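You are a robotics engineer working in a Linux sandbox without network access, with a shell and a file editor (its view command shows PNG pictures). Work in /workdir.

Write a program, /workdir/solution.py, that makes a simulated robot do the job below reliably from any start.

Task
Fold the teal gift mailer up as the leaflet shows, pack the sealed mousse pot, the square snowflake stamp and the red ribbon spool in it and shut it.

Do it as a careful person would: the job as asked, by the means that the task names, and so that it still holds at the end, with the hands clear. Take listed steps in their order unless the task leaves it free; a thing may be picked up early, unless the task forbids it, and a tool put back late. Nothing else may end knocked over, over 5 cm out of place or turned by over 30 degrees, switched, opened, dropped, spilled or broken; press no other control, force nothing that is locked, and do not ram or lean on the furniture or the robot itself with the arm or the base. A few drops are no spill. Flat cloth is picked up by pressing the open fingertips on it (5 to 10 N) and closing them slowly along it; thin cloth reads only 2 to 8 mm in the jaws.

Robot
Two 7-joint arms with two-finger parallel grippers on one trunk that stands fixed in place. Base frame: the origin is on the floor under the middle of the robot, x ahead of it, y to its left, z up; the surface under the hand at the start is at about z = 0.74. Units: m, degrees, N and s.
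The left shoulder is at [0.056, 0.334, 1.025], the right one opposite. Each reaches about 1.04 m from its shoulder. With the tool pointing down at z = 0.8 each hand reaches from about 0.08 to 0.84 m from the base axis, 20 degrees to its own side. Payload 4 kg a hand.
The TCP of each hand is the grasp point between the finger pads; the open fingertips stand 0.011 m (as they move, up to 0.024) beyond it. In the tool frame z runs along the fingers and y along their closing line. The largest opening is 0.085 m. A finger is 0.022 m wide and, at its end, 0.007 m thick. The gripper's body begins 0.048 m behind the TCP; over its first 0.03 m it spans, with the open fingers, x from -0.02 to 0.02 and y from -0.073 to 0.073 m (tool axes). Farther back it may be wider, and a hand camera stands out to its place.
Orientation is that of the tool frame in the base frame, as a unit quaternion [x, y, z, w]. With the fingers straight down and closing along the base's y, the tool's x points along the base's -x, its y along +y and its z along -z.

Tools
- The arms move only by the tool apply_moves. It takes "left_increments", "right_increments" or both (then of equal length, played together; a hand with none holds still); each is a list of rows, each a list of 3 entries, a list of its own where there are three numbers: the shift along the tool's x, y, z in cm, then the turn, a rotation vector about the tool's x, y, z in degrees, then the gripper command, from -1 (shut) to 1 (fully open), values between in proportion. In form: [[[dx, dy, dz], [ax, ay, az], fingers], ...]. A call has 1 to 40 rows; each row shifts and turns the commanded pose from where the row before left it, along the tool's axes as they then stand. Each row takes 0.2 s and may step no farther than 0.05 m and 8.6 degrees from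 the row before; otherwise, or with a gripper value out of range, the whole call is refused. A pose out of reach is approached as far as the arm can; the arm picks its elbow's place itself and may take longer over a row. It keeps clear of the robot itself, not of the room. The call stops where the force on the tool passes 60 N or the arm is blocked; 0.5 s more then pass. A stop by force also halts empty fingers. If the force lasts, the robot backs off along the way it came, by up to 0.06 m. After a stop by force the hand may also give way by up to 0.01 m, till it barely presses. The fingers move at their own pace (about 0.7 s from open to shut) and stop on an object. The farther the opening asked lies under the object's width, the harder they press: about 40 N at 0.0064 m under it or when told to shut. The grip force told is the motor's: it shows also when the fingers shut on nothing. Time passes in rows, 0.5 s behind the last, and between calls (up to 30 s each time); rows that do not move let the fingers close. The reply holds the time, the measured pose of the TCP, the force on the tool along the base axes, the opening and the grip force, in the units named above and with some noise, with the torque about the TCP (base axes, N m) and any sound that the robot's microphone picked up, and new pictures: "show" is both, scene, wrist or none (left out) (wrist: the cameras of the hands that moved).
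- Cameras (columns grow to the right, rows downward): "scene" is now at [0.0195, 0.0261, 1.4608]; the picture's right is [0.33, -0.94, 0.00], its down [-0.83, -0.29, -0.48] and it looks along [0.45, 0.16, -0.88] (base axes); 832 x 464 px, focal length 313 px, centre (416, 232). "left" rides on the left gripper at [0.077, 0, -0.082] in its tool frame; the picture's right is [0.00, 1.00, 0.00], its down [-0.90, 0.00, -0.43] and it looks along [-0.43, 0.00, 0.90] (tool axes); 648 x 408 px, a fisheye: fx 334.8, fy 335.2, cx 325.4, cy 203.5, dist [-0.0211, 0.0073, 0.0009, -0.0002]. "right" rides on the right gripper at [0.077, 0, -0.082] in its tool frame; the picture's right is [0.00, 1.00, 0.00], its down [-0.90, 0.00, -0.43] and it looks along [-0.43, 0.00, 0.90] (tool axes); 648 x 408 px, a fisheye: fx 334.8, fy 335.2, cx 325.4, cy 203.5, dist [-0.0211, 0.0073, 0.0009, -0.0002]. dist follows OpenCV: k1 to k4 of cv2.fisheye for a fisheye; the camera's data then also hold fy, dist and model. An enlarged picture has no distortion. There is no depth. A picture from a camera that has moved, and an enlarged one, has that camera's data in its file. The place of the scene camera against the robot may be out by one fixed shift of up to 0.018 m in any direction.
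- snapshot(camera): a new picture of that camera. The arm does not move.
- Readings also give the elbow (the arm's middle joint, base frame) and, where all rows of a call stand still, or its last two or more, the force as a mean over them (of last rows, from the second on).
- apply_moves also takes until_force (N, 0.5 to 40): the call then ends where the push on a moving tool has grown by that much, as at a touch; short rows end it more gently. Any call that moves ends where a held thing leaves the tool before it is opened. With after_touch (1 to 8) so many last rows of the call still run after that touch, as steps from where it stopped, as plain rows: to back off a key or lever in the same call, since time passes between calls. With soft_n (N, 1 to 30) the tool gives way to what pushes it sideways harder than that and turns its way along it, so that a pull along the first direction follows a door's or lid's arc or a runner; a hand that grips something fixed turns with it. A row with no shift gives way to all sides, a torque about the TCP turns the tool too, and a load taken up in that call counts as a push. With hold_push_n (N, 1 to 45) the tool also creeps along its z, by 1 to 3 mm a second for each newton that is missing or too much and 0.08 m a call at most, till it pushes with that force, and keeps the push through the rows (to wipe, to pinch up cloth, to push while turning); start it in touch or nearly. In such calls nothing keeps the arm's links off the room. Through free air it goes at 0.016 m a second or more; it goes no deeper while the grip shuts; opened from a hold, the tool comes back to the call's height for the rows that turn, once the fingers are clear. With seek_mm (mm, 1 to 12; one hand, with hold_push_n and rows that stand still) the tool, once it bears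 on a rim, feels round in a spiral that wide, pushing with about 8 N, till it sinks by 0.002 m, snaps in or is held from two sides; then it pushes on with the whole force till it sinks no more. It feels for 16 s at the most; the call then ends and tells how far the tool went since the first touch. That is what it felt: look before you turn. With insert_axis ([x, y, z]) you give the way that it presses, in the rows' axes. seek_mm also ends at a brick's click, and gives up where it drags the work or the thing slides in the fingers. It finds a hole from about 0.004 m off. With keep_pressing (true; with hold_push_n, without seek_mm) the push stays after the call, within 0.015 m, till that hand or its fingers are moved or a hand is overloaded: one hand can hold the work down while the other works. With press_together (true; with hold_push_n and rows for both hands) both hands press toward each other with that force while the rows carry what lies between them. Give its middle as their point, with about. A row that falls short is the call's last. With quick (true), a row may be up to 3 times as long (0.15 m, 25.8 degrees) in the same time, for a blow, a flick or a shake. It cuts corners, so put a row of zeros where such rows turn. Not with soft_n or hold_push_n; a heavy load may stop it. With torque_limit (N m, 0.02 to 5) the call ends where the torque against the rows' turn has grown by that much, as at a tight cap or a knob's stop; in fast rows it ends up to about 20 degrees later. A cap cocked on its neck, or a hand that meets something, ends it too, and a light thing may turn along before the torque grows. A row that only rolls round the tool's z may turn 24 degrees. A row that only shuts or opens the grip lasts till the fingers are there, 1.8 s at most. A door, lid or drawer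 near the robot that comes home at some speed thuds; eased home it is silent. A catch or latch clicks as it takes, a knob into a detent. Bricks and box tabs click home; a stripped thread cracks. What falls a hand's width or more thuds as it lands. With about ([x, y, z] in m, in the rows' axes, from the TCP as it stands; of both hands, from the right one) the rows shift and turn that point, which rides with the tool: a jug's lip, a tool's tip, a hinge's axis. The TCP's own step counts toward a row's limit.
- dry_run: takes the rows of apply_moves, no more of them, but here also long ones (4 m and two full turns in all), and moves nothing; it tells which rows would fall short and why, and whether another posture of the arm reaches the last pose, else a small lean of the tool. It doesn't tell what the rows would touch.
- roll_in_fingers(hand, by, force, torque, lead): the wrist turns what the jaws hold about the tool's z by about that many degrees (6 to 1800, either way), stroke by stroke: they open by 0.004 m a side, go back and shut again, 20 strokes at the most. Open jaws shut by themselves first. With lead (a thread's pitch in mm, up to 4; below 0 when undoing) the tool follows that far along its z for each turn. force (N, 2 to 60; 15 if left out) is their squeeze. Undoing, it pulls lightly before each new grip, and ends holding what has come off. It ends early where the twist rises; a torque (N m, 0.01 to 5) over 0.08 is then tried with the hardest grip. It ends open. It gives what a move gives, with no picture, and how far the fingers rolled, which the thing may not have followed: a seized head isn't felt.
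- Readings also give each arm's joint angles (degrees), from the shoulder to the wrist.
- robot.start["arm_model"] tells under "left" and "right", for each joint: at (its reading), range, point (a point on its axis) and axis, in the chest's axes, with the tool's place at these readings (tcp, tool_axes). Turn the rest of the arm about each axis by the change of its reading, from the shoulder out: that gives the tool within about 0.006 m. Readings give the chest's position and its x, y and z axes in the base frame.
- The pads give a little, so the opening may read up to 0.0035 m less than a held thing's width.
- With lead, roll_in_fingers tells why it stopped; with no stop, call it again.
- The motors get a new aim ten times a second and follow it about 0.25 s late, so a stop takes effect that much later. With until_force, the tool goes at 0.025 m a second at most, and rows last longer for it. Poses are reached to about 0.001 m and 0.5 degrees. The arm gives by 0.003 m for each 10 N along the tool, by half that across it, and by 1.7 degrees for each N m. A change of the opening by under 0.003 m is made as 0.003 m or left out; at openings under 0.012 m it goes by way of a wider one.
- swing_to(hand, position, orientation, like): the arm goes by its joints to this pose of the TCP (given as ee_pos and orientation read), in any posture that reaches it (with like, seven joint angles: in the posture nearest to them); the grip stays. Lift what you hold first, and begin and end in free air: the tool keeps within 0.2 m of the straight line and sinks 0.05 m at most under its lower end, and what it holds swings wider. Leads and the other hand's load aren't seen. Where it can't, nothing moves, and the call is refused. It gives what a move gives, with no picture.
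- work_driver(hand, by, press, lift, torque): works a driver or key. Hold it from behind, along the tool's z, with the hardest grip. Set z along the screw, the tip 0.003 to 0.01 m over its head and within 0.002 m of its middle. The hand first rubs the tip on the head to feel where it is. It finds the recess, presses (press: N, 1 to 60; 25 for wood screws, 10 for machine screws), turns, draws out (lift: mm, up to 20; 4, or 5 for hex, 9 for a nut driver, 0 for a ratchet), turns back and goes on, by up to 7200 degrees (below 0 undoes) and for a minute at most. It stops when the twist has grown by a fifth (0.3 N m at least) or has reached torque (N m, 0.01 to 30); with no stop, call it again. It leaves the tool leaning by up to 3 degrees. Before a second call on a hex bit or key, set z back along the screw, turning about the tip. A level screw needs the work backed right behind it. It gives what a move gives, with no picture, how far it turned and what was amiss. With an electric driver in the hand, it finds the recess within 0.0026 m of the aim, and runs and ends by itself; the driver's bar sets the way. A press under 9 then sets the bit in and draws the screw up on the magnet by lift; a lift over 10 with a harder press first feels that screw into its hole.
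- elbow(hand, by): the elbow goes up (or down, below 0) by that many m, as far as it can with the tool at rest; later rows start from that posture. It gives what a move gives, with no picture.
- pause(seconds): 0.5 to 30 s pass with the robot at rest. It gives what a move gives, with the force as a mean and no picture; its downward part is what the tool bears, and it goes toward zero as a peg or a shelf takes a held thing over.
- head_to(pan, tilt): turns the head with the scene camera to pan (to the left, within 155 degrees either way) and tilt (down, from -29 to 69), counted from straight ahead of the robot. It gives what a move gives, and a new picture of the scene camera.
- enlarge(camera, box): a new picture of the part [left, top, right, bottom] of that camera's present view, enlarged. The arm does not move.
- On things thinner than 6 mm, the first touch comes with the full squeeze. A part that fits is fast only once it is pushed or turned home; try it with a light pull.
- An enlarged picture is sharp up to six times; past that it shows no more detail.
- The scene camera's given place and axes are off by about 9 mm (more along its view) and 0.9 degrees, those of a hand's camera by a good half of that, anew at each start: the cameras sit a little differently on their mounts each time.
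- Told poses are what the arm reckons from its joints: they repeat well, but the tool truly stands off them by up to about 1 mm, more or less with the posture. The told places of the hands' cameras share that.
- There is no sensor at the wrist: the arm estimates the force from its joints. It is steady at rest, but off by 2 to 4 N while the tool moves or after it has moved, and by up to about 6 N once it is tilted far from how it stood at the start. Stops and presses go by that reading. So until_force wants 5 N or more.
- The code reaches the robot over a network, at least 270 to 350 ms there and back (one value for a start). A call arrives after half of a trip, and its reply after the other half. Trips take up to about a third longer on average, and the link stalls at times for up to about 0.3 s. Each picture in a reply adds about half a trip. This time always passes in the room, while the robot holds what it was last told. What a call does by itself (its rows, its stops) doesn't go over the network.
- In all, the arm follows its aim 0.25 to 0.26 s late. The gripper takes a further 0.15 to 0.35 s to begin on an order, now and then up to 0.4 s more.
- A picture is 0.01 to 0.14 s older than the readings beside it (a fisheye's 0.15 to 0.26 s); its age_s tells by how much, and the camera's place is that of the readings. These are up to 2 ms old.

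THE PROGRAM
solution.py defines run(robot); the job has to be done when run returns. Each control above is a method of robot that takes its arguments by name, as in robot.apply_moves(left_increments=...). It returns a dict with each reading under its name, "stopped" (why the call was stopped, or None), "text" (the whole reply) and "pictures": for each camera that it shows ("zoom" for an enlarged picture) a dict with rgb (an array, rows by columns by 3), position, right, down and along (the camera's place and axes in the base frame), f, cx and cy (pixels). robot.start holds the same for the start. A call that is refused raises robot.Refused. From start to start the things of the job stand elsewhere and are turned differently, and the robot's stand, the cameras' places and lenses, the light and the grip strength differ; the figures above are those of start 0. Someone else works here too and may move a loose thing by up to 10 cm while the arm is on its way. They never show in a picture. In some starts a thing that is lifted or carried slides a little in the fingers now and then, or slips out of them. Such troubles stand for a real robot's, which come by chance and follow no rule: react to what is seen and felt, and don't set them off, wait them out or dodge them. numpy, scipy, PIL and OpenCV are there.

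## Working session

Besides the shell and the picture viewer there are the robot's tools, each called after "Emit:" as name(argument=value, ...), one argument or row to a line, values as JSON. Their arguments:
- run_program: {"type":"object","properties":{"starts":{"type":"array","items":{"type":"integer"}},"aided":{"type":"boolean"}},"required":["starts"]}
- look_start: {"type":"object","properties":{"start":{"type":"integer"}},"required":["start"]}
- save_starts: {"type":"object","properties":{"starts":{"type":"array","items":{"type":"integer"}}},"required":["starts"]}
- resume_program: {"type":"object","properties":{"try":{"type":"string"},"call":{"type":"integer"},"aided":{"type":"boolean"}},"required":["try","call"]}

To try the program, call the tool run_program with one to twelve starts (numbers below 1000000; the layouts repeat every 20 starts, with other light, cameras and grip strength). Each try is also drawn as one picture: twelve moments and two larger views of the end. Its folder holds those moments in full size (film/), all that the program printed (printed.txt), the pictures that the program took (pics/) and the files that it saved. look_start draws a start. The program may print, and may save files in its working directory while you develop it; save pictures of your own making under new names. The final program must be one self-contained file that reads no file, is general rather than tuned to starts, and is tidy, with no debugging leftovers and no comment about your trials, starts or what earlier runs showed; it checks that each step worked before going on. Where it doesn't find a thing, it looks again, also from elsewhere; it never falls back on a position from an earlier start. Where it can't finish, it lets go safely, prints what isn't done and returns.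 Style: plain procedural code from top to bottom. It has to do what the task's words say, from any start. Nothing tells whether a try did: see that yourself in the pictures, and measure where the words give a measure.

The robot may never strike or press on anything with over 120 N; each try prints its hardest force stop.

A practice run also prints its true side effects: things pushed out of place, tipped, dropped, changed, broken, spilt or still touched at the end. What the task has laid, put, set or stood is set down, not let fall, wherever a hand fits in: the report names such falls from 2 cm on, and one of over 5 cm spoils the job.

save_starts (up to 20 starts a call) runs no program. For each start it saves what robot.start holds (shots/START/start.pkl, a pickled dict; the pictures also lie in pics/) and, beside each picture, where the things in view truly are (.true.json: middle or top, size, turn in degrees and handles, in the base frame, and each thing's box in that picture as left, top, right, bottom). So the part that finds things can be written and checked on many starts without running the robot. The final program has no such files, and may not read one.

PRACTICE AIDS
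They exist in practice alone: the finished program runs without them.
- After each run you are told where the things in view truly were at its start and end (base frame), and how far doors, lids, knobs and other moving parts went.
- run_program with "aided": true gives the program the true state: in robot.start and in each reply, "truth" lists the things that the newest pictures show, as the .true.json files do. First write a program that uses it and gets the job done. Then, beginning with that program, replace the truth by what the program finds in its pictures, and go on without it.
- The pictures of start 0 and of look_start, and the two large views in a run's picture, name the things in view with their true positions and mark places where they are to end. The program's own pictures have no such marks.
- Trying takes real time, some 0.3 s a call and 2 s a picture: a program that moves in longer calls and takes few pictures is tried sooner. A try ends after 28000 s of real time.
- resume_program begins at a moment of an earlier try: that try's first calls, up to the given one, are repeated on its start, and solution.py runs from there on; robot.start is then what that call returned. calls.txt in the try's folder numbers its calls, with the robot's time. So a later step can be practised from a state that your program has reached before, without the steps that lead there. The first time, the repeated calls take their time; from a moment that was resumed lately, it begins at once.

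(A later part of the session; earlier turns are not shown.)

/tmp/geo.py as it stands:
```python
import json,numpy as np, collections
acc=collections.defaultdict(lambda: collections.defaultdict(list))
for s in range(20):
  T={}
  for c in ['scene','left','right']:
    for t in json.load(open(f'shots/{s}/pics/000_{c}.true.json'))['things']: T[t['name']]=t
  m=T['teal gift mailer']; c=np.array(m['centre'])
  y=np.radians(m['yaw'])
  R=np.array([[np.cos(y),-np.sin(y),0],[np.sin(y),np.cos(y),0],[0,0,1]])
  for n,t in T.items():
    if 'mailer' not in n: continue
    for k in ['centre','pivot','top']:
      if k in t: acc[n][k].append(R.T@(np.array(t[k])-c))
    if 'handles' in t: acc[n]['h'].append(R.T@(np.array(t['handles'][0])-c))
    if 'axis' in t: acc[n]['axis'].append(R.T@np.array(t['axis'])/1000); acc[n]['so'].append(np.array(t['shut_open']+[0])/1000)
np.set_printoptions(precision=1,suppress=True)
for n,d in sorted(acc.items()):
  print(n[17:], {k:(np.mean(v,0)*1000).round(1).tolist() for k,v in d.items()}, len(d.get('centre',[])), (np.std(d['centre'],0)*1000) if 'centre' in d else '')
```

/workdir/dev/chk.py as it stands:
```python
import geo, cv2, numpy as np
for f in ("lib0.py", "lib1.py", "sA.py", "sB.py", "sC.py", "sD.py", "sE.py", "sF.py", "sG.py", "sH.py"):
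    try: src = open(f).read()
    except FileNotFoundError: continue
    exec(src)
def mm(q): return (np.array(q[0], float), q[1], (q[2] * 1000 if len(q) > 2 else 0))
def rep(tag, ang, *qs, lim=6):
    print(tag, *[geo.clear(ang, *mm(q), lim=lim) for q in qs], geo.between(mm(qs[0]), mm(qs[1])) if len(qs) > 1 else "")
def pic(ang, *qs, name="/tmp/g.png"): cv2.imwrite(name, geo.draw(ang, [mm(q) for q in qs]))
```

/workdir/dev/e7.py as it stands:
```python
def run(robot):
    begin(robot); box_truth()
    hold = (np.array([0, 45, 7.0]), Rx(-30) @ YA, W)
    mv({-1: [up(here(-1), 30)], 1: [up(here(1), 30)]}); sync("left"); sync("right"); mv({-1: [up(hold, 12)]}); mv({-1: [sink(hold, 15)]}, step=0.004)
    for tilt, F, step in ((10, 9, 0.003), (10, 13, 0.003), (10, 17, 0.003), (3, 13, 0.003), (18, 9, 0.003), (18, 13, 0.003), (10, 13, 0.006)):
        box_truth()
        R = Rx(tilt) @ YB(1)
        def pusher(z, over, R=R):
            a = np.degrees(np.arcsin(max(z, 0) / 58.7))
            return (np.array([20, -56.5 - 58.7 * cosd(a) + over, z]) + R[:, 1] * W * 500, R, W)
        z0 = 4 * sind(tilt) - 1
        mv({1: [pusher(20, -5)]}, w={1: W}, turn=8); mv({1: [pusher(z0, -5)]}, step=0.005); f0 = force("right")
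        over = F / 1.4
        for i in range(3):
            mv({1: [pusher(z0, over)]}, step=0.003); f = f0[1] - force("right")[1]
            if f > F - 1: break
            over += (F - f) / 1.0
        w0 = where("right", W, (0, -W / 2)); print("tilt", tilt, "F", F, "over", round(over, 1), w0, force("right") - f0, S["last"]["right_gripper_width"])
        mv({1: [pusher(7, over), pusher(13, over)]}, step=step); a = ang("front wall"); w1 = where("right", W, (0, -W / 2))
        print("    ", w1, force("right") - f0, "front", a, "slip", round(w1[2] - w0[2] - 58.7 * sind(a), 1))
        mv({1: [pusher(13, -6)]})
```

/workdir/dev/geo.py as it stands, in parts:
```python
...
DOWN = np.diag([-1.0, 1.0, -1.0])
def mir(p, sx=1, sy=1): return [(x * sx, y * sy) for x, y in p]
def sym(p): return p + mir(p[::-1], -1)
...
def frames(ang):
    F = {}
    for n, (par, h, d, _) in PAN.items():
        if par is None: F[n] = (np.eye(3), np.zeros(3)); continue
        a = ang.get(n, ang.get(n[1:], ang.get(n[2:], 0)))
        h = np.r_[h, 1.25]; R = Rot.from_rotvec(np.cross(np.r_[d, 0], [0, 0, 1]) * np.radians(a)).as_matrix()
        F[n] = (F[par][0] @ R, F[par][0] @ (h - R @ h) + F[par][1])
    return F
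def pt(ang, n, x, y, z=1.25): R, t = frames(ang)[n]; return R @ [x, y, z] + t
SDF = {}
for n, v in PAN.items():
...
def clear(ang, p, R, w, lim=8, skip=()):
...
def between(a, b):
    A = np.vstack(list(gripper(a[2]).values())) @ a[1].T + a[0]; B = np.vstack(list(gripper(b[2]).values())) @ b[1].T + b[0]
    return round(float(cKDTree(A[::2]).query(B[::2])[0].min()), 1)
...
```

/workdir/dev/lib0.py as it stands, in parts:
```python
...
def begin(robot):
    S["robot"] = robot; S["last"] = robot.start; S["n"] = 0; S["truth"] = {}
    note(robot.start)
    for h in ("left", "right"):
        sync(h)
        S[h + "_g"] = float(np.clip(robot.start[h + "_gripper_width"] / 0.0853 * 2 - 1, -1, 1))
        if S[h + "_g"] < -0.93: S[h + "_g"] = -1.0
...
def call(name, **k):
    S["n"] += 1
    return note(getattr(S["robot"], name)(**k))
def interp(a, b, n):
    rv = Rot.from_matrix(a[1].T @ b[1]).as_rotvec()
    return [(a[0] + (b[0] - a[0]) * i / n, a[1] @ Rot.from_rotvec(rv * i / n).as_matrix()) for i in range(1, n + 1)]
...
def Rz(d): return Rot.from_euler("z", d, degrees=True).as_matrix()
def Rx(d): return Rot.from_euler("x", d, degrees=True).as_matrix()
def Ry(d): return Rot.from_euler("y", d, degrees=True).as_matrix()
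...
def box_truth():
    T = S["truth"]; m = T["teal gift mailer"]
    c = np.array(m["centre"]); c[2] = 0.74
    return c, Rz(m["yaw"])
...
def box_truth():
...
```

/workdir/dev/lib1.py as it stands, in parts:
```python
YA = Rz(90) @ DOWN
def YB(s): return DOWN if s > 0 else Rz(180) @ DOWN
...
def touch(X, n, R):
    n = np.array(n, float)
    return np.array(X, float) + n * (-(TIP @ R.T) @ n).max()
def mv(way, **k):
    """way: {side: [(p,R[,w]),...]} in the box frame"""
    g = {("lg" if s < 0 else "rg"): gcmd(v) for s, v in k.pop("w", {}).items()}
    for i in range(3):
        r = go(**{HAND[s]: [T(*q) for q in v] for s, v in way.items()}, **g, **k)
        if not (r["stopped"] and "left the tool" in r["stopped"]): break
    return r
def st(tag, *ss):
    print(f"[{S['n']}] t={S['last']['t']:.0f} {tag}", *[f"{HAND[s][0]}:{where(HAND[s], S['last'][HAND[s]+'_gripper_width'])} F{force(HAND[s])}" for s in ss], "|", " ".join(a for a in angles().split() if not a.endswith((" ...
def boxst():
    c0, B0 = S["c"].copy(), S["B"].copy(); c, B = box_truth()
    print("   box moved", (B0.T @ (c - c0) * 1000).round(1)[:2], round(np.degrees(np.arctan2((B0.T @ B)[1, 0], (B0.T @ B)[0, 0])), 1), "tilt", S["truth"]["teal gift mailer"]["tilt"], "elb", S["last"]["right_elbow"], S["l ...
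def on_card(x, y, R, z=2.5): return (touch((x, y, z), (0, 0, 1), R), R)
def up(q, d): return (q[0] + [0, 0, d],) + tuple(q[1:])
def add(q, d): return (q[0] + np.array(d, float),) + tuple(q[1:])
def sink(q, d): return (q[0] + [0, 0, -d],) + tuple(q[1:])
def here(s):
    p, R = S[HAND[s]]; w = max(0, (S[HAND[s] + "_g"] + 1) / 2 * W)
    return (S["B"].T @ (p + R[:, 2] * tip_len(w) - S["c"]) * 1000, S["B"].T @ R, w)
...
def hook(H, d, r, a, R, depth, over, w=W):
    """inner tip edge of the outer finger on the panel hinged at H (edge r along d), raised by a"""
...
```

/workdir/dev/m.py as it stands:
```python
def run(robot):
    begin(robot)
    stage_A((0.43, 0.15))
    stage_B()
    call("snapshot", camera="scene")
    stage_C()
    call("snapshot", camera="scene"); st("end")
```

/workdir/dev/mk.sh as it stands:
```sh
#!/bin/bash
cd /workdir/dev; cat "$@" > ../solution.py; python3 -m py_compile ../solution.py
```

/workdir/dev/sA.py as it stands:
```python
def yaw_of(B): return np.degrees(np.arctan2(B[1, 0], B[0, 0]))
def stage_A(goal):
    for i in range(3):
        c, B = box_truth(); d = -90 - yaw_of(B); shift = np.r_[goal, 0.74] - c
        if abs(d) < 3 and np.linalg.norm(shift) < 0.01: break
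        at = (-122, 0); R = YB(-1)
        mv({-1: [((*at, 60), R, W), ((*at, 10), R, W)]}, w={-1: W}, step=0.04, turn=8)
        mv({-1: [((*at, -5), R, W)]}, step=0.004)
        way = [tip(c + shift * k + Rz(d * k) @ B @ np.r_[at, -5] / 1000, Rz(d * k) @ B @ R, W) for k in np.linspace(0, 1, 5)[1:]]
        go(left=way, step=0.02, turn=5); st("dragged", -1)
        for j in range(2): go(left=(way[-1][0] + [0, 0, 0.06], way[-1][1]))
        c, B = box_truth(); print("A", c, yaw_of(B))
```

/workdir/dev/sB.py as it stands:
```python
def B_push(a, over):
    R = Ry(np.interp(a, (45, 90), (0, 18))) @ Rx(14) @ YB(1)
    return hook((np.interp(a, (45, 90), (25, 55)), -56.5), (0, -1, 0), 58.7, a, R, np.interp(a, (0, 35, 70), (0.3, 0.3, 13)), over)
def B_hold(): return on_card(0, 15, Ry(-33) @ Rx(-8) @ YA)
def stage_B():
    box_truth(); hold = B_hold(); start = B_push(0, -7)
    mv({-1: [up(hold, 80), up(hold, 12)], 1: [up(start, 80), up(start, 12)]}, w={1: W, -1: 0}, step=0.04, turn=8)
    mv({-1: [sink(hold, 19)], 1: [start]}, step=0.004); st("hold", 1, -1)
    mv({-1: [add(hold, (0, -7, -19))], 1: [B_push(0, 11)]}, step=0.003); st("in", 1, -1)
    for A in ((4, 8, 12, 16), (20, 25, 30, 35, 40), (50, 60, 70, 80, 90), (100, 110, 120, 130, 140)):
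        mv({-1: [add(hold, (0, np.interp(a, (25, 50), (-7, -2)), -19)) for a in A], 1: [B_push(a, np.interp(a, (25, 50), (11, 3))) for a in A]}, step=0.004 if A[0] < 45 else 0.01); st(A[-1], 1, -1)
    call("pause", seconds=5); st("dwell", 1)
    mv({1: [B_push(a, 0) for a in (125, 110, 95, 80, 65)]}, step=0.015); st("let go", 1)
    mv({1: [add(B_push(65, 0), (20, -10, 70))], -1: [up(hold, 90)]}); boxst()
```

```bash
cd /workdir/dev; python3 -c "
exec(open('chk.py').read())
for ly,lx in ((-33,-8),(-33,-20),(-25,-25),(-30,-30),(-20,-30)):
  h=on_card(0,15,Ry(ly)@Rx(lx)@YA)
  print(ly,lx,[geo.between(mm(B_push(a,0)),mm(h)) for a in (0,30,45,70,90,120,140)], geo.clear(dict(front=140),*mm(h),lim=4))
"
```

```text
-33 -8 [13.2, 8.9, 0.8, 26.9, 49.7, 43.5, 35.5] {'padP/base': -1.2, 'padM/base': 2.2, 'fol/table': 3.4, 'fol/base': 0.9}
-33 -20 [32.0, 31.6, 24.8, 35.0, 48.6, 46.3, 40.1] {'padP/base': -1.1, 'padM/base': 2.2, 'fol/table': 3.1, 'fol/base': 0.6}
-25 -25 [32.1, 37.4, 28.6, 22.8, 38.6, 32.9, 31.0] {'padP/base': -1.1, 'padM/base': 1.7, 'fol/base': 1.9}
-30 -30 [33.2, 40.0, 34.1, 35.1, 45.0, 40.5, 37.6] {'padP/base': -1.2, 'padM/base': 2.0, 'fol/table': 3.3, 'fol/base': 0.8}
-20 -30 [32.6, 38.4, 31.6, 25.6, 32.1, 25.0, 22.6] {'padP/base': -0.9, 'padM/base': 1.4, 'fol/base': 2.6}
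```

```bash
cd /workdir/dev; sed -i 's/on_card(0, 15, Ry(-33) @ Rx(-8) @ YA)/on_card(0, 10, Ry(-27) @ Rx(-24) @ YA)/' sB.py; ./mk.sh lib0.py lib1.py sA.py sB.py sC.py m.py
```

```text
(no output)
```

Emit:
run_program(
  starts=[7],
  aided=true,
)

```text
start 7: the program ran to its end; ended at 80 s after 35 calls; force stops 0; side effects: none; picture: runs/023_start7/film.png
truly, at the start (base frame, m): teal gift mailer middle [0.424, 0.186, 0.741], turned -78.0 degrees; sealed mousse pot middle [0.374, -0.161, 0.752], turned -96.0 degrees; teal gift mailer inside top [0.428, 0.187, 0.743], turned -78.0 degrees; square snowflake stamp middle [0.442, -0.169, 0.752], turned -80.0 degrees; red ribbon spool middle [0.557, -0.13, 0.751], turned -77.0 degrees; teal gift mailer left lid wing middle [0.569, 0.323, 0.741], turned to 0.0 degrees (shut 90.0, open 0.0); teal gift mailer left back ear middle [0.482, 0.316, 0.741], turned to 0.0 degrees (shut 90.0, open 0.0); teal gift mailer lid middle [0.59, 0.222, 0.741], turned to -0.0 degrees (shut 90.0, open 0.0); teal gift mailer back wall middle [0.508, 0.204, 0.741], turned to -0.0 degrees (shut 90.0, open 0.0); teal gift mailer left outer wall middle [0.398, 0.306, 0.741], turned to -0.0 degrees (shut 90.0, open 0.0); teal gift mailer tuck flap middle [0.668, 0.239, 0.741], turned to -0.0 degrees (shut 90.0, open 0.0); teal gift mailer left wall top middle [0.391, 0.337, 0.741], turned to 0.0 degrees (shut 90.0, open 0.0); teal gift mailer left inner wall middle [0.385, 0.368, 0.741], turned to 0.0 degrees (shut 90.0, open 0.0); teal gift mailer right lid wing middle [0.612, 0.121, 0.741], turned to 0.0 degrees (shut 90.0, open 0.0); teal gift mailer right back ear middle [0.531, 0.092, 0.741], turned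 to 0.0 degrees (shut 90.0, open 0.0); teal gift mailer left front ear middle [0.318, 0.28, 0.741], turned to -0.0 degrees (shut 90.0, open 0.0)
truly, at the end (base frame, m): teal gift mailer middle [0.425, 0.152, 0.742], turned -88.0 degrees; sealed mousse pot middle [0.374, -0.161, 0.752], turned -96.0 degrees; teal gift mailer inside top [0.429, 0.153, 0.743], turned -88.0 degrees; square snowflake stamp middle [0.442, -0.169, 0.752], turned -80.0 degrees; red ribbon spool middle [0.557, -0.13, 0.751], turned -77.0 degrees; teal gift mailer right wall top middle [0.431, -0.002, 0.742], turned to 0.5 degrees (shut 90.0, open 0.0); teal gift mailer right outer wall middle [0.43, 0.03, 0.742], turned to -0.0 degrees (shut 90.0, open 0.0); teal gift mailer right inner wall middle [0.432, -0.034, 0.742], turned to 0.0 degrees (shut 90.0, open 0.0); teal gift mailer right front ear middle [0.346, 0.035, 0.748], turned to -0.0 degrees (shut 90.0, open 0.0); teal gift mailer right back ear middle [0.513, 0.041, 0.744], turned to 0.0 degrees (shut 90.0, open 0.0); teal gift mailer left inner wall middle [0.418, 0.339, 0.742], turned to 0.0 degrees (shut 90.0, open 0.0); teal gift mailer left wall top middle [0.419, 0.307, 0.742], turned to 0.2 degrees (shut 90.0, open 0.0); teal gift mailer left back ear middle [0.505, 0.27, 0.744], turned to 0.1 degrees (shut 90.0, open 0.0); teal gift mailer left outer wall middle [0.421, 0.275, 0.742], turned to 0.0 degrees (shut 90.0, open 0.0); teal gift mailer front wall middle [0.341, 0.149, 0.749], turned to 14.4 degrees (shut 90.0, open 0.0); teal gift mailer right lid wing middle [0.599, 0.056, 0.75], turned to 0.0 degrees (shut 90.0, open 0.0)
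truly, parts that move: teal gift mailer left lid wing turns from 90 (shut) to 0 (open) degrees: 0 at the start, 0 to 5.3 on the way, 0.7 at the end; teal gift mailer left back ear turns from 90 (shut) to 0 (open) degrees: 0 at the start, 0 to 0.1 on the way, 0.1 at the end; teal gift mailer lid turns from 90 (shut) to 0 (open) degrees: -0 at the start, -1.3 to 13.5 on the way, -1.2 at the end; teal gift mailer back wall turns from 90 (shut) to 0 (open) degrees: -0 at the start, -0 to 14.4 on the way, 4.9 at the end; teal gift mailer left outer wall turns from 90 (shut) to 0 (open) degrees: -0 at the start, -0 to -0 on the way, 0 at the end; teal gift mailer tuck flap turns from 90 (shut) to 0 (open) degrees: -0 at the start, -0 to -0 on the way, 0 at the end; teal gift mailer left wall top turns from 90 (shut) to 0 (open) degrees: 0 at the start, 0 to 0.2 on the way, 0.2 at the end; teal gift mailer left inner wall turns from 90 (shut) to 0 (open) degrees: 0 at the start, 0 to 0 on the way, 0 at the end
 24.4 -81.4  11.4] F[-0.2  0.7  2.3] l:[ 0.  10.3  6.6] F[-6.9 -5.1 38.7] | 
[8] t=17 in r:[ 24.4 -72.1  10.7] F[  2.1 -12.8   3.7] l:[ 0.  10.4  6.5] F[-7.2  4.5 37. ] | 
[9] t=19 16 r:[ 24.6 -71.2  20.5] F[  0.6 -11.2  -1.3] l:[ 0.1 10.4  6.5] F[-7.   4.5 36.8] | front=10
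[10] t=21 40 r:[ 24.6 -62.3  42.6] F[ 1.1 -6.9  0.1] l:[ 0.2 10.4  6.5] F[-6.3  0.7 37.7] | front=33
[11] t=24 90 r:[ 58.7 -14.9  56.4] F[ 1.   2.4 -1.5] l:[ 0.3 11.2  6.6] F[-6.1 -1.4 39.7] | front=14
[12] t=26 140 r:[58.4 21.3 40.3] F[-0.2  1.3  1.2] l:[ 0.3 11.2  6.6] F[-5.9 -1.4 39.6] | front=14
[13] t=32 dwell r:[58.6 20.9 40.4] F[-0.1  1.2  1. ] | front=14
[14] t=34 let go r:[ 39.8 -39.4  53.7] F[0.5 1.9 0.1] | front=14
   box moved [ 0.2 -0.4] 0.3 tilt 0 elb [0.184, -0.152, 1.3848] [0.3869, 0.5339, 1.1939]
[18] t=42 hold r:[ 9.3 10.2  3.4] F[ 4.1 -2.9 21.7] l:[-91.4 175.5   6. ] F[-1.2  1.3  3. ] | front=14
[19] t=44 in r:[9.1 9.5 3.7] F[ 3.  -3.6 18.6] l:[-94.7 165.9   6.1] F[-2.9  8.4  0.7] | front=14
[20] t=46 10 r:[9.  9.4 3.7] F[ 5.5 -4.1 22.3] l:[-94.7 163.3  31.6] F[-5.6  6.7 -1.3] | Llidwing=4 lid=5 back=6 front=14
[21] t=48 25 r:[9.  9.4 3.7] F[ 5.3 -4.1 22.2] l:[-94.5 151.1  67.6] F[-4.   6.7  0. ] | Llidwing=5 lid=14 back=14 front=14
[22] t=50 40 r:[9.  9.4 3.7] F[ 5.3 -4.2 22.3] l:[-91.8 130.7  99.3] F[-3.6 -0.7  0.9] | Llidwing=1 lid=-1 back=5 front=14
[23] t=53 80 r:[8.9 9.4 3.7] F[ 5.2 -4.  22.3] l:[-107.1   38.2  137.6] F[-1.4  1.9  0.8] | lid=-1 back=5 front=14
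[25] t=58 back l:[-93.8 113.3 114.3] F[-1.6 -1.7  2.3] | Llidwing=1 lid=-1 back=5 front=14
[27] t=62 hold2 r:[138.2  -0.5   4.3] F[ 6.2 -4.4 25.6] l:[-93.9 113.  114.8] F[-1.6 -1.4  2.1] | Llidwing=1 lid=-1 back=5 front=14
   box moved [-0.2 -1.6] 1.1 tilt 0 elb [0.4199, -0.42, 1.2229] [0.3401, 0.397, 1.332]
[28] t=65 100 r:[138.3  -1.3   4.3] F[ 6.2 -4.3 26.2] l:[-108.6   -7.8  138.1] F[-0.7  2.1 -0.8] | front=14
[29] t=67 130 r:[138.3  -1.3   4.3] F[ 6.  -4.2 26.2] l:[-109.4  -66.   111.7] F[-1.2  1.5  1.3] | back=5 front=14
[30] t=69 140 r:[138.3  -1.3   4.3] F[ 6.1 -4.2 26.2] l:[-109.7  -80.7   95.5] F[-0.8  2.   2.1] | back=5 front=14
[31] t=70 145 r:[138.3  -1.3   4.3] F[ 5.8 -4.1 25.9] l:[-110.1  -87.1   87.2] F[-2.1  2.1  2.2] | back=5 front=14
[32] t=76 dwell l:[-110.1  -86.8   87.4] F[-2.1  2.2  2.2] | back=5 front=14
[33] t=78 let go l:[-106.1   52.4  134.3] F[0.3 0.2 0.3] | back=5 front=14
   box moved [ 0.1 -0. ] -0.1 tilt 0 elb [0.3982, -0.4479, 1.2471] [0.256, 0.477, 1.367]
[35] t=80 end |
```

```bash
cd /workdir/dev
cat > sB.py <<'EOF'
def B_push(a, over, depth):
    R = Ry(np.interp(a, (55, 90), (0, 18))) @ Rx(16) @ YB(1)
    return hook((np.interp(a, (55, 90), (25, 55)), -56.5), (0, -1, 0), 58.7, a, R, depth, over)
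def B_hold(): return on_card(0, 10, Ry(-27) @ Rx(-24) @ YA)
def stage_B():
    box_truth(); hold = B_hold(); start = B_push(0, -7, 0)
    mv({-1: [up(hold, 80), up(hold, 12)], 1: [up(start, 80), up(start, 12)]}, w={1: W, -1: 0}, step=0.04, turn=8)
    mv({-1: [sink(hold, 17)], 1: [start]}, step=0.004); st("hold", 1, -1)
    mv({-1: [add(hold, (0, -7, -17))], 1: [B_push(0, 11, 0)]}, step=0.003); st("in", 1, -1)
    mv({1: [B_push(a, 11, 0) for a in range(4, 50, 4)]}, step=0.004); st("up", 1)
    mv({-1: [add(hold, (0, -2, -17))], 1: [B_push(48, -8, 0), B_push(30, -8, 0), B_push(14, -8, 12)]}, step=0.01); st("rel", 1)
    for A in ((14, 20, 25, 30, 35, 40), (50, 60, 70, 80, 90), (100, 110, 120, 130, 140)):
        mv({1: [B_push(a, np.interp(a, (30, 60), (6, 3)), 12) for a in A]}, step=0.006 if A[0] < 45 else 0.01); st(A[-1], 1, -1)
    call("pause", seconds=5); st("dwell", 1)
    mv({1: [B_push(a, 0, 12) for a in (125, 110, 95, 80, 65)]}, step=0.015); st("let go", 1)
    mv({1: [add(B_push(65, 0, 12), (20, -10, 70))], -1: [up(hold, 90)]}); boxst()
EOF
cat > sC.py <<'EOF'
def C_push(a, over, depth):
    R = Ry(-np.interp(a, (55, 80), (0, 12))) @ Rz(np.interp(a, (55, 80), (20, 0))) @ Rx(-np.interp(a, (90, 130), (12, 18))) @ YB(-1)
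    return hook((-107, 56.5), (0, 1, 0), 151.7, a, R, depth, over)
def C_hold(): return on_card(10, 10, Ry(33) @ YA)
def C_hold2(): return on_card(138, 0, Ry(35) @ YA)
def stage_C():
    box_truth(); hold = C_hold(); start = C_push(0, -7, 0.3)
    mv({1: [up(hold, 90), up(hold, 12)], -1: [up(start, 90), up(start, 12)]}, w={1: 0, -1: W}, step=0.04, turn=8)
    mv({1: [sink(hold, 14)], -1: [start]}, step=0.004); st("hold", 1, -1)
    mv({-1: [C_push(0, 5, 0.3)]}, step=0.003); st("in", 1, -1)
    for A in ((2, 4, 7, 10, 15, 20), (25, 30), (35, 40)):
        mv({-1: [C_push(a, 5, 0.3) for a in A]}, step=0.01); st(A[-1], -1)
    mv({-1: [C_push(a, -10, 0) for a in (40, 30, 20, 10)] + [C_push(6, -10, 14)]}, step=0.02); st("rel", -1)
    for A in ((6, 10, 15, 20, 25), (30, 35, 40), (50, 60, 70, 78)):
        mv({-1: [C_push(a, np.interp(a, (30, 60), (4, 0)), np.interp(a, (30, 60), (14, 20))) for a in A]}, step=0.012); st(A[-1], 1, -1)
    call("pause", seconds=2)
    mv({-1: [C_push(a, 0, 20) for a in (70, 60, 50)]}, step=0.02); st("back", -1)
    h2 = C_hold2()
    mv({1: [up(hold, 12), up(h2, 12)]}); mv({1: [sink(h2, 12)]}, step=0.004); st("hold2", 1, -1); boxst()
    for A in ((60, 70, 80, 90, 100), (110, 120, 130), (135, 140), (145,)):
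        mv({-1: [C_push(a, 0, 22) for a in A]}, step=0.02); st(A[-1], 1, -1)
    call("pause", seconds=5); st("dwell", -1)
    mv({-1: [C_push(a, 0, 22) for a in (130, 120, 110, 100, 90, 80, 75)]}, step=0.025); st("let go", -1)
    mv({-1: [add(C_push(75, 0, 22), (-70, 0, 20))], 1: [up(h2, 60)]}); boxst()
EOF
cat > m.py <<'EOF'
def run(robot):
    begin(robot)
    stage_B()
    stage_C()
    call("snapshot", camera="scene"); st("end")
EOF
./mk.sh lib0.py lib1.py sA.py sB.py sC.py m.py
```

```text
(no output)
```

Emit:
resume_program(
  try="runs/023_start7",
  call=5,
  aided=true,
)

```text
start 7: the program ran to its end; ended at 91 s after 33 calls; force stops 0; side effects: none; picture: runs/024_start7/film.png
truly, at the start (base frame, m): teal gift mailer middle [0.424, 0.186, 0.741], turned -78.0 degrees; sealed mousse pot middle [0.374, -0.161, 0.752], turned -96.0 degrees; teal gift mailer inside top [0.428, 0.187, 0.743], turned -78.0 degrees; square snowflake stamp middle [0.442, -0.169, 0.752], turned -80.0 degrees; red ribbon spool middle [0.557, -0.13, 0.751], turned -77.0 degrees; teal gift mailer left lid wing middle [0.569, 0.323, 0.741], turned to 0.0 degrees (shut 90.0, open 0.0); teal gift mailer left back ear middle [0.482, 0.316, 0.741], turned to 0.0 degrees (shut 90.0, open 0.0); teal gift mailer lid middle [0.59, 0.222, 0.741], turned to -0.0 degrees (shut 90.0, open 0.0); teal gift mailer back wall middle [0.508, 0.204, 0.741], turned to -0.0 degrees (shut 90.0, open 0.0); teal gift mailer left outer wall middle [0.398, 0.306, 0.741], turned to -0.0 degrees (shut 90.0, open 0.0); teal gift mailer tuck flap middle [0.668, 0.239, 0.741], turned to -0.0 degrees (shut 90.0, open 0.0); teal gift mailer left wall top middle [0.391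, 0.337, 0.741], turned to 0.0 degrees (shut 90.0, open 0.0); teal gift mailer left inner wall middle [0.385, 0.368, 0.741], turned to 0.0 degrees (shut 90.0, open 0.0); teal gift mailer right lid wing middle [0.612, 0.121, 0.741], turned to 0.0 degrees (shut 90.0, open 0.0); teal gift mailer right back ear middle [0.531, 0.092, 0.741], turned to 0.0 degrees (shut 90.0, open 0.0); teal gift mailer left front ear middle [0.318, 0.28, 0.741], turned to -0.0 degrees (shut 90.0, open 0.0)
truly, at the end (base frame, m): teal gift mailer middle [0.408, 0.145, 0.742], turned -84.0 degrees; sealed mousse pot middle [0.374, -0.161, 0.752], turned -96.0 degrees; teal gift mailer inside top [0.412, 0.145, 0.743], turned -84.0 degrees; square snowflake stamp middle [0.442, -0.169, 0.752], turned -80.0 degrees; red ribbon spool middle [0.557, -0.13, 0.751], turned -77.0 degrees; teal gift mailer right wall top middle [0.424, -0.009, 0.742], turned to 0.3 degrees (shut 90.0, open 0.0); teal gift mailer right outer wall middle [0.421, 0.023, 0.741], turned to -0.0 degrees (shut 90.0, open 0.0); teal gift mailer right inner wall middle [0.427, -0.041, 0.742], turned to 0.0 degrees (shut 90.0, open 0.0); teal gift mailer right back ear middle [0.482, 0.037, 0.768], turned to -1.1 degrees (shut 90.0, open 0.0); teal gift mailer left lid wing middle [0.476, 0.256, 0.853], turned to 1.5 degrees (shut 90.0, open 0.0); teal gift mailer right lid wing middle [0.498, 0.05, 0.853], turned to -0.0 degrees (shut 90.0, open 0.0); teal gift mailer right front ear middle [0.336, 0.022, 0.742], turned to 0.2 degrees (shut 90.0, open 0.0); teal gift mailer left back ear middle [0.459, 0.265, 0.768], turned to -1.1 degrees (shut 90.0, open 0.0); teal gift mailer lid middle [0.487, 0.153, 0.852], turned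 to 1.3 degrees (shut 90.0, open 0.0); teal gift mailer back wall middle [0.47, 0.151, 0.77], turned to 77.7 degrees (shut 90.0, open 0.0); teal gift mailer left inner wall middle [0.389, 0.33, 0.742], turned to -0.0 degrees (shut 90.0, open 0.0)
truly, parts that move: teal gift mailer left lid wing turns from 90 (shut) to 0 (open) degrees: 0 at the start, 0 to 9.5 on the way, 1.5 at the end; teal gift mailer left back ear turns from 90 (shut) to 0 (open) degrees: 0 at the start, -1.1 to 0.1 on the way, -1.1 at the end; teal gift mailer lid turns from 90 (shut) to 0 (open) degrees: -0 at the start, -1.9 to 13.5 on the way, 1.3 at the end; teal gift mailer back wall turns from 90 (shut) to 0 (open) degrees: -0 at the start, -0 to 77.7 on the way, 77.7 at the end; teal gift mailer left outer wall turns from 90 (shut) to 0 (open) degrees: -0 at the start, -0 to -0 on the way, -0 at the end; teal gift mailer tuck flap turns from 90 (shut) to 0 (open) degrees: -0 at the start, -0 to 0.1 on the way, 0.1 at the end; teal gift mailer left wall top turns from 90 (shut) to 0 (open) degrees: 0 at the start, 0 to 0.2 on the way, 0.2 at the end; teal gift mailer left inner wall turns from 90 (shut) to 0 (open) degrees: 0 at the start, 0 to 0 on the way, -0 at the end
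 -46.4  50.8] F[ 0.2  1.3 -0.1] | 
[5] t=24 rel r:[ 24.9 -77.3  17.2] F[0.2 2.7 0.7] | 
[6] t=26 40 r:[ 24.9 -53.7  37. ] F[-0.6  1.4 -0.1] l:[-0.1 10.7  6.7] F[-6.4 -1.9 36.4] | 
[7] t=29 90 r:[ 58.9 -14.7  59.2] F[0.2 1.6 0.4] l:[-0.  10.7  6.7] F[-6.7 -2.1 36.7] | 
[8] t=31 140 r:[58.9 22.3 42.8] F[ 0.5 -0.1  0.9] l:[-0.  10.8  6.7] F[-6.6 -2.  36.5] | 
[9] t=36 dwell r:[58.9 22.  43.2] F[ 0.6 -0.   1. ] | 
[10] t=39 let go r:[ 35.5 -37.8  55.1] F[ 0.   1.2 -0.4] | 
   box moved [ 0.2 -0.2] -0.1 tilt 0 elb [0.1622, -0.1289, 1.38] [0.3861, 0.5349, 1.195]
[13] t=47 hold r:[ 8.9 10.7  3.2] F[ 5.7 -1.7 18.8] l:[-92.4 176.1   9.1] F[-1.4  0.2  2.8] | 
[14] t=49 in r:[ 8.8 10.2  3.2] F[ 5.6 -1.9 19.4] l:[-94.  167.5   9. ] F[-1.3  6.7  1.6] | 
[15] t=51 20 l:[-94.2 157.7  58.5] F[-2.9  5.1 -1.1] | back=12 Llidwing=5 lid=10
[16] t=53 30 l:[-94.  147.1  82.2] F[-2.8  5.6  0.9] | back=19 Llidwing=5 lid=13
[17] t=54 40 l:[-94.1 132.4 104.7] F[-1.8  7.1  1.8] | back=29 Llidwing=5 lid=14
[18] t=57 rel l:[-92.7 175.4  11.5] F[-1.3  1.1  1.7] | back=6 Llidwing=1 lid=-2
[19] t=60 25 r:[ 8.5 10.2  3.2] F[ 6.1 -2.7 19.8] l:[-92.8 151.9  58.9] F[-2.2  5.8  0.7] | back=20 Llidwing=5 lid=6
[20] t=62 40 r:[ 8.5 10.2  3.2] F[ 6.1 -2.6 19.8] l:[-92.8 131.4  90.5] F[-2.   3.4  2.9] | back=30 Llidwing=8 lid=12
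[21] t=64 78 r:[ 8.4 10.2  3.2] F[ 6.  -2.5 19.9] l:[-107.6   43.4  138.5] F[ 0.4  3.6 -0.8] | back=71 Llidwing=4 lid=9
[23] t=69 back l:[-91.9 112.4 105.6] F[-0.3  0.7  0.4] | back=47 Llidwing=3 lid=3
[25] t=73 hold2 r:[137.2  -0.2   4. ] F[ 3.6 -2.6 20.7] l:[-92.5 112.2 105.7] F[-0.6  0.2  0.3] | back=38 Llidwing=2 lid=2
   box moved [  6.1 -17.2] 4.4 tilt 0 elb [0.4139, -0.3939, 1.2438] [0.357, 0.3941, 1.316]
[26] t=76 100 r:[131.8   6.8   4. ] F[ 3.3 -2.6 21. ] l:[-108.6   -5.6  138.2] F[-0.8  1.7  1.7] | Llidwing=4 lid=6
[27] t=78 130 r:[131.8   6.9   4. ] F[ 2.7 -2.4 20.1] l:[-109.   -66.5  113.7] F[0.7 2.4 1.6] | Llidwing=6 lid=6
[28] t=80 140 r:[131.8   6.9   4. ] F[ 3.  -2.4 20.5] l:[-108.9  -82.4   98. ] F[-1.3  2.4  0.9] | Llidwing=7 lid=6
[29] t=81 145 r:[131.8   6.9   4. ] F[ 2.9 -2.5 20.4] l:[-109.3  -88.9   89.1] F[-0.9  2.7  1.5] | Llidwing=10 lid=11 Rbackear=-2
[30] t=86 dwell l:[-109.3  -89.4   89.2] F[-1.1  1.6  1.7] | Llidwing=9 lid=10 Rbackear=-3
[31] t=89 let go l:[-105.4   51.3  134.5] F[-0.9 -1.1 -0.1] | Lbackear=-1 Llidwing=2 lid=1 Rbackear=-1
   box moved [ 0.8 -2.2] 0.9 tilt 0 elb [0.393, -0.436, 1.2598] [0.2519, 0.473, 1.3709]
[33] t=90 end |
```

```bash
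cd /workdir/runs; head -5 024_start7/printed.txt; head -4 023_start7/printed.txt
```

```text
[2] t=15 hold r:[ 24.7 -80.9  13.3] F[-0.3  0.6  0.7] l:[-0.3 10.8  6.8] F[-7.7 -5.2 36.8] | 
[3] t=17 in r:[ 23.4 -64.2  15.1] F[ 0.9 -3.2  4.3] l:[-0.2 10.7  6.6] F[-6.1  5.2 34.8] | 
[4] t=21 up r:[ 25.1 -46.4  50.8] F[ 0.2  1.3 -0.1] | 
[5] t=24 rel r:[ 24.9 -77.3  17.2] F[0.2 2.7 0.7] | 
[6] t=26 40 r:[ 24.9 -53.7  37. ] F[-0.6  1.4 -0.1] l:[-0.1 10.7  6.7] F[-6.4 -1.9 36.4] | 
[3] t=7 dragged l:[-85.6  22.6   2. ] F[-7.1 -3.5 16.1] | 
A [0.4274 0.1524 0.74  ] -89.13500948558574
[7] t=15 hold r:[ 24.4 -81.4  11.4] F[-0.2  0.7  2.3] l:[ 0.  10.3  6.6] F[-6.9 -5.1 38.7] | 
[8] t=17 in r:[ 24.4 -72.1  10.7] F[  2.1 -12.8   3.7] l:[ 0.  10.4  6.5] F[-7.2  4.5 37. ] | 
```

```bash
cd /workdir/dev; python3 - <<'EOF'
s=open('sB.py').read()
s=s.replace("def B_push(a, over, depth):","def B_push(a, over, depth, tilt=18):").replace("Rx(16)","Rx(tilt)")
s=s.replace("B_push(0, -7, 0)","B_push(0, -7, 1.2, 6)").replace("B_push(0, 11, 0)","B_push(0, 11, 1.2, 6)").replace("B_push(a, 11, 0)","B_push(a, 11, 1.2, 6)").replace("B_push(48, -8, 0)","B_push(48, -8, 0, 6)")
s=s.replace("(100, 110, 120, 130, 140)","(100, 110, 120, 130, 141)")
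open('sB.py','w').write(s)
s=open('sC.py').read()
s=s.replace("def C_push(a, over, depth):","def C_push(a, over, depth, tilt=18):").replace("Rx(-np.interp(a, (90, 130), (12, 18)))","Rx(-tilt)")
s=s.replace("C_push(0, -7, 0.3)","C_push(0, -7, 1.2, 6)").replace("C_push(0, 5, 0.3)","C_push(0, 5, 1.2, 6)").replace("C_push(a, 5, 0.3)","C_push(a, 5, 1.2, 6)").replace("[C_push(a, -10, 0) for a in (40, 30, 20, 10)]","[C_push(a, -10, 0, 18 - a * 0.3) for a in (40, 30, 20, 10)]")
s=s.replace("((2, 4, 7, 10, 15, 20), (25, 30), (35, 40))","((2, 4, 7, 10, 15, 20, 25, 30, 35, 40),)").replace("((6, 10, 15, 20, 25), (30, 35, 40), (50, 60, 70, 78))","((6, 10, 15, 20, 25, 30, 35, 40, 50, 60, 70, 78),)")
s=s.replace("for a in (70, 60, 50)]","for a in (70, 60, 50, 40, 32)]").replace("((60, 70, 80, 90, 100), (110, 120, 130), (135, 140), (145,))","((40, 50, 60, 70, 80, 90, 100, 110, 120, 130, 140), (147,))").replace("seconds=5","seconds=8")
open('sC.py','w').write(s)
EOF
./mk.sh lib0.py lib1.py sA.py sB.py sC.py m.py
```

```text
(no output)
```

Emit:
resume_program(
  try="runs/023_start7",
  call=5,
  aided=true,
)

```text
start 7: the program ran to its end; ended at 92 s after 27 calls; force stops 0; side effects: none; picture: runs/025_start7/film.png
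truly, at the start (base frame, m): teal gift mailer middle [0.424, 0.186, 0.741], turned -78.0 degrees; sealed mousse pot middle [0.374, -0.161, 0.752], turned -96.0 degrees; teal gift mailer inside top [0.428, 0.187, 0.743], turned -78.0 degrees; square snowflake stamp middle [0.442, -0.169, 0.752], turned -80.0 degrees; red ribbon spool middle [0.557, -0.13, 0.751], turned -77.0 degrees; teal gift mailer left lid wing middle [0.569, 0.323, 0.741], turned to 0.0 degrees (shut 90.0, open 0.0); teal gift mailer left back ear middle [0.482, 0.316, 0.741], turned to 0.0 degrees (shut 90.0, open 0.0); teal gift mailer lid middle [0.59, 0.222, 0.741], turned to -0.0 degrees (shut 90.0, open 0.0); teal gift mailer back wall middle [0.508, 0.204, 0.741], turned to -0.0 degrees (shut 90.0, open 0.0); teal gift mailer left outer wall middle [0.398, 0.306, 0.741], turned to -0.0 degrees (shut 90.0, open 0.0); teal gift mailer tuck flap middle [0.668, 0.239, 0.741], turned to -0.0 degrees (shut 90.0, open 0.0); teal gift mailer left wall top middle [0.391, 0.337, 0.741], turned to 0.0 degrees (shut 90.0, open 0.0); teal gift mailer left inner wall middle [0.385, 0.368, 0.741], turned to 0.0 degrees (shut 90.0, open 0.0); teal gift mailer right lid wing middle [0.612, 0.121, 0.741], turned to 0.0 degrees (shut 90.0, open 0.0); teal gift mailer right back ear middle [0.531, 0.092, 0.741], turned to 0.0 degrees (shut 90.0, open 0.0); teal gift mailer left front ear middle [0.318, 0.28, 0.741], turned to -0.0 degrees (shut 90.0, open 0.0)
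truly, at the end (base frame, m): teal gift mailer middle [0.424, 0.153, 0.741], turned -87.0 degrees; sealed mousse pot middle [0.374, -0.161, 0.752], turned -96.0 degrees; teal gift mailer inside top [0.428, 0.153, 0.743], turned -87.0 degrees; square snowflake stamp middle [0.442, -0.169, 0.752], turned -80.0 degrees; red ribbon spool middle [0.557, -0.13, 0.751], turned -77.0 degrees; teal gift mailer right wall top middle [0.431, -0.002, 0.742], turned to 0.4 degrees (shut 90.0, open 0.0); teal gift mailer right outer wall middle [0.43, 0.03, 0.742], turned to 0.0 degrees (shut 90.0, open 0.0); teal gift mailer right inner wall middle [0.433, -0.034, 0.742], turned to -0.0 degrees (shut 90.0, open 0.0); teal gift mailer right back ear middle [0.491, 0.041, 0.769], turned to -1.0 degrees (shut 90.0, open 0.0); teal gift mailer right front ear middle [0.368, 0.035, 0.769], turned to -0.9 degrees (shut 90.0, open 0.0); teal gift mailer left lid wing middle [0.493, 0.26, 0.854], turned to 1.5 degrees (shut 90.0, open 0.0); teal gift mailer right lid wing middle [0.504, 0.053, 0.854], turned to -0.0 degrees (shut 90.0, open 0.0); teal gift mailer left back ear middle [0.48, 0.27, 0.769], turned to -1.0 degrees (shut 90.0, open 0.0); teal gift mailer lid middle [0.499, 0.156, 0.853], turned to 1.3 degrees (shut 90.0, open 0.0); teal gift mailer back wall middle [0.485, 0.156, 0.77], turned to 79.8 degrees (shut 90.0, open 0.0); teal gift mailer front wall middle [0.363, 0.15, 0.77], turned to 80.5 degrees (shut 90.0, open 0.0)
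truly, parts that move: teal gift mailer left lid wing turns from 90 (shut) to 0 (open) degrees: 0 at the start, 0 to 10 on the way, 1.5 at the end; teal gift mailer left back ear turns from 90 (shut) to 0 (open) degrees: 0 at the start, -1 to 0.1 on the way, -1 at the end; teal gift mailer lid turns from 90 (shut) to 0 (open) degrees: -0 at the start, -1.8 to 14.1 on the way, 1.3 at the end; teal gift mailer back wall turns from 90 (shut) to 0 (open) degrees: -0 at the start, -0 to 79.8 on the way, 79.8 at the end; teal gift mailer left outer wall turns from 90 (shut) to 0 (open) degrees: -0 at the start, -0 to 0.1 on the way, -0 at the end; teal gift mailer tuck flap turns from 90 (shut) to 0 (open) degrees: -0 at the start, -0 to 0.2 on the way, 0.2 at the end; teal gift mailer left wall top turns from 90 (shut) to 0 (open) degrees: 0 at the start, 0 to 0.2 on the way, 0.2 at the end; teal gift mailer left inner wall turns from 90 (shut) to 0 (open) degrees: 0 at the start, 0 to 0 on the way, 0 at the end
[2] t=16 hold r:[ 24.5 -80.7   4.8] F[-1.2  0.4  1.7] l:[-0.8 10.9  6.8] F[-8.7 -4.5 33.9] | 
[3] t=18 in r:[ 24.4 -71.7   4. ] F[  0.7 -12.1   2.8] l:[-0.7 10.8  6.7] F[-6.8  6.3 31.6] | 
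[4] t=22 up r:[ 24.6 -54.7  43.9] F[  3.6 -11.9   7.5] | front=44
[5] t=24 rel r:[ 24.5 -78.7  18.3] F[ 1.2  1.6 -0.3] | front=18
[6] t=27 40 r:[ 25.  -56.   36.3] F[ 0.4 -1.8 -2.4] l:[-0.6 11.   6.8] F[-7.6 -1.3 33.7] | front=40
[7] t=30 90 r:[ 57.1 -17.3  59.6] F[-1.6 -3.5 -0.8] l:[-0.2 11.7  6.7] F[-6.8 -0.8 33.2] | front=89
[8] t=32 141 r:[57.3 17.1 46.7] F[ 0.5 -6.7  6.5] l:[-0.1 11.8  6.7] F[-6.6 -0.7 32.9] | Lfrontear=-4 front=137 Rfrontear=-4
[9] t=37 dwell r:[57.5 17.8 46. ] F[ 0.2 -5.7  5.7] | Lfrontear=-8 front=138 Rfrontear=-8
[10] t=40 let go r:[ 34.7 -39.5  56.5] F[-0.5  0.4  0.1] | Lfrontear=-1 front=81 Rfrontear=-1
   box moved [0.4 0.2] 0.4 tilt 0 elb [0.197, -0.15, 1.38] [0.3869, 0.5342, 1.1941]
[13] t=49 hold r:[8.5 9.6 3.4] F[ 6.9 -2.  21.7] l:[-92.  176.6   4.2] F[-0.4  0.1  4.1] | front=80 Rfrontear=-1
[14] t=50 in r:[8.2 9.1 3.4] F[ 6.6 -2.5 21.9] l:[-93.5 167.5   3.8] F[-2.8  8.1  1.7] | front=80 Rfrontear=-1
[15] t=54 40 l:[-93.7 132.4  99.5] F[-1.2  7.6  1.8] | back=28 front=80 Llidwing=5 lid=14 Rfrontear=-1
[16] t=57 rel l:[-92.9 175.6  17. ] F[-1.5  2.2  2.7] | back=6 front=80 Llidwing=1 lid=-2 Rfrontear=-1
[17] t=63 78 r:[8.  9.1 3.4] F[ 6.8 -2.7 22.6] l:[-107.7   44.6  142.3] F[0.6 2.8 0. ] | back=71 front=80 Llidwing=4 lid=10 Rfrontear=-1
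[19] t=69 back l:[-92.2 142.3  74. ] F[-0.8  1.5  2.1] | back=34 front=80 Llidwing=1 lid=1 Rfrontear=-1
[21] t=73 hold2 r:[137.2  -0.1   3.9] F[ 5.5 -1.4 22.2] l:[-92.4 142.1  74.2] F[-0.7  1.5  2.1] | back=33 front=80 Llidwing=1 lid=1 Rfrontear=-1
   box moved [-0.8 -1.2] 0.8 tilt 0 elb [0.42, -0.411, 1.227] [0.4011, 0.3939, 1.262]
[22] t=78 140 r:[137.5  -1.    3.7] F[ 4.6 -1.3 22.1] l:[-109.3  -82.3   97.4] F[0.3 2.1 3.7] | Lfrontear=-1 Llidwing=8 lid=6 Rfrontear=-1
[23] t=79 147 r:[137.4  -1.1   3.7] F[ 4.4 -1.5 22.4] l:[-109.2  -91.6   84.9] F[-0.8  4.1  4.6] | Lfrontear=-1 Llidwing=10 lid=12 Rbackear=-3 Rfrontear=-1
[24] t=88 dwell l:[-109.1  -91.9   85.1] F[-1.1  2.2  5.1] | Lfrontear=-1 Llidwing=10 lid=11 Rbackear=-5 Rfrontear=-1
[25] t=90 let go l:[-105.9   50.3  138.3] F[-0.9  1.7  1.1] | Lbackear=-1 Llidwing=2 lid=1 Rbackear=-1 Rfrontear=-1
   box moved [-0.1 -2.8] 0.7 tilt 0 elb [0.4039, -0.4448, 1.2392] [0.2969, 0.475, 1.3399]
[27] t=92 end |
```

```bash
cd /workdir/dev
python3 - <<'EOF'
g=open('geo.py').read()
a=g.index("def mir("); b=g.index("SDF = {}")
open('lib1.py','a').write(g[a:b]+'''def face(ang, n, x, y, R):
    Rp, t = frames(ang)[n]
    return (touch(Rp @ [x, y, 0] + t, -Rp[:, 2], R), R)
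''')
EOF
cat > sD.py <<'EOF'
ANG = dict(front=80, back=80)
def D_push(s, f, a, over=0):
    n = ("R" if s > 0 else "L") + ("fear" if f < 0 else "bear")
    R = Ry(s * (np.interp(a, (60, 130), (45, 30)) if f > 0 else 20)) @ Rx(8 if f > 0 else 0) @ YA
    return face(dict(ANG, **{n: a}), n, s * 130, f * np.interp(a, (0, 90, 150), (80, 74, 80)), R)
def D_hold(s): return on_card(-s * 35, 0, Ry(-s * 20) @ YA)
def stage_D(s, tops=(160, 160)):
    box_truth(); hold = D_hold(s)
    for f, top in zip((1, -1), tops):
        start = D_push(s, f, -18); pre = add(start, (s * 45, 0, 15))
        if f > 0:
            mv({s: [add(pre, (0, -60, 70)), pre], -s: [up(hold, 90), up(hold, 12)]}, w={1: 0, -1: 0}, step=0.04, turn=8)
            mv({s: [start], -s: [sink(hold, 8)]}, step=0.008)
        else: mv({s: [up(pre, 60), pre, start]}, step=0.04, turn=8)
        mv({s: [D_push(s, f, a) for a in list(range(0, top, 15)) + [top]]}, step=0.012); st(top, s)
        call("pause", seconds=5); st("dwell", s)
        mv({s: [D_push(s, f, a) for a in range(top - 15, 60, -15)] + [add(D_push(s, f, 60), (s * 25, 0, 15))]}, step=0.015); st("let go", s)
    mv({s: [add(here(s), (s * 20, 0, 70))], -s: [up(hold, 90)]}); boxst()
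def shift_box(goal):
    c, B = box_truth(); d = B.T @ (np.r_[goal, 0.74] - c) * 1000; R = Ry(15) @ YA
    q = on_card(10, 0, R)
    mv({1: [up(q, 100), up(q, 12)]}, w={1: 0}, step=0.04, turn=8); mv({1: [sink(q, 5)]}, step=0.005); mv({1: [add(sink(q, 5), d)]}, step=0.015); mv({1: [add(up(q, 100), d)]}); boxst()
EOF
python3 -c "
exec(open('chk.py').read())
for f,n,o in ((1,'Rbear',{}),(-1,'Rfear',dict(Rbear=92))):
  for a in (0,30,60,90,120,140,160,170): rep(a,dict(ANG,**{n:a},**o),D_push(1,f,a),D_hold(1),lim=5)
rep('h',dict(ANG,ear=92),D_hold(1))
"
```

```text
0 {'padP/Rbear': -1.2, 'padM/Rbear': -1.2, 'fol/Rbear': -1.2} {'padP/base': -0.9, 'padM/base': 1.4, 'fol/base': 3.5} 156.4
30 {'padP/Rbear': 2.1, 'fol/Rbear': 0.0} {'padP/base': -0.9, 'padM/base': 1.4, 'fol/base': 3.5} 153.6
60 {'padP/Rbear': 1.0, 'fol/Rbear': -0.0} {'padP/base': -0.9, 'padM/base': 1.4, 'fol/base': 3.5} 138.5
90 {'padP/Rbear': 0.8, 'fol/Rbear': 0.2} {'padP/base': -0.9, 'padM/base': 1.4, 'fol/base': 3.5} 109.8
120 {'padP/Rbear': 0.3, 'padM/Rbear': 4.7, 'fol/Rbear': 0.0} {'padP/base': -0.9, 'padM/base': 1.4, 'fol/base': 3.5} 81.7
140 {'padP/Rbear': -0.6, 'padM/Rbear': 2.6, 'fol/Rbear': -0.0} {'padP/base': -0.9, 'padM/base': 1.4, 'fol/base': 3.5} 66.2
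160 {'padP/Rbear': -0.5, 'padM/Rbear': 0.9, 'fol/Rbear': 1.1, 'body/Rwing': -0.6} {'padP/base': -0.9, 'padM/base': 1.4, 'fol/base': 3.5} 56.4
170 {'padP/Rbear': -0.2, 'padM/Rbear': 0.3, 'fol/Rbear': 2.0, 'body/Rwing': -1.2} {'padP/base': -0.9, 'padM/base': 1.4, 'fol/base': 3.5} 53.6
0 {'padP/Rfear': -1.2, 'padM/Rfear': -1.2, 'fol/Rfear': -1.2} {'padP/base': -0.9, 'padM/base': 1.4, 'fol/base': 3.5} 121.7
30 {'padP/Rfear': 3.2, 'fol/Rfear': 0.0} {'padP/base': -0.9, 'padM/base': 1.4, 'fol/base': 3.5} 118.4
60 {'padP/Rfear': 4.0, 'fol/Rfear': -0.0} {'padP/base': -0.9, 'padM/base': 1.4, 'fol/base': 3.5} 105.9
90 {'padP/Rfear': 3.7, 'fol/Rfear': -0.0} {'padP/base': -0.9, 'padM/base': 1.4, 'fol/base': 3.5} 82.8
120 {'padP/Rfear': 2.5, 'fol/Rfear': 0.0} {'padP/base': -0.9, 'padM/base': 1.4, 'fol/base': 3.5} 65.6
140 {'padP/Rfear': 1.2, 'padM/Rfear': 4.8, 'fol/Rfear': -0.0} {'padP/base': -0.9, 'padM/base': 1.4, 'fol/base': 3.5} 53.4
160 {'padP/Rfear': -0.2, 'padM/Rfear': 1.6, 'fol/Rfear': -0.0} {'padP/base': -0.9, 'padM/base': 1.4, 'fol/base': 3.5} 44.8
170 {'padP/Rfear': -0.3, 'padM/Rfear': 0.4, 'fol/Rfear': 0.6, 'knuckle/front': 4.6} {'padP/base': -0.9, 'padM/base': 1.4, 'fol/base': 3.5} 43.3
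h {'padP/base': -0.9, 'padM/base': 1.4, 'fol/table': 6.0, 'fol/base': 3.5, 'fol/Lfear': 4.5, 'fol/Lbear': 4.5, 'knuckle/Lfear': 2.5, 'knuckle/Lbear': 2.5} 
```

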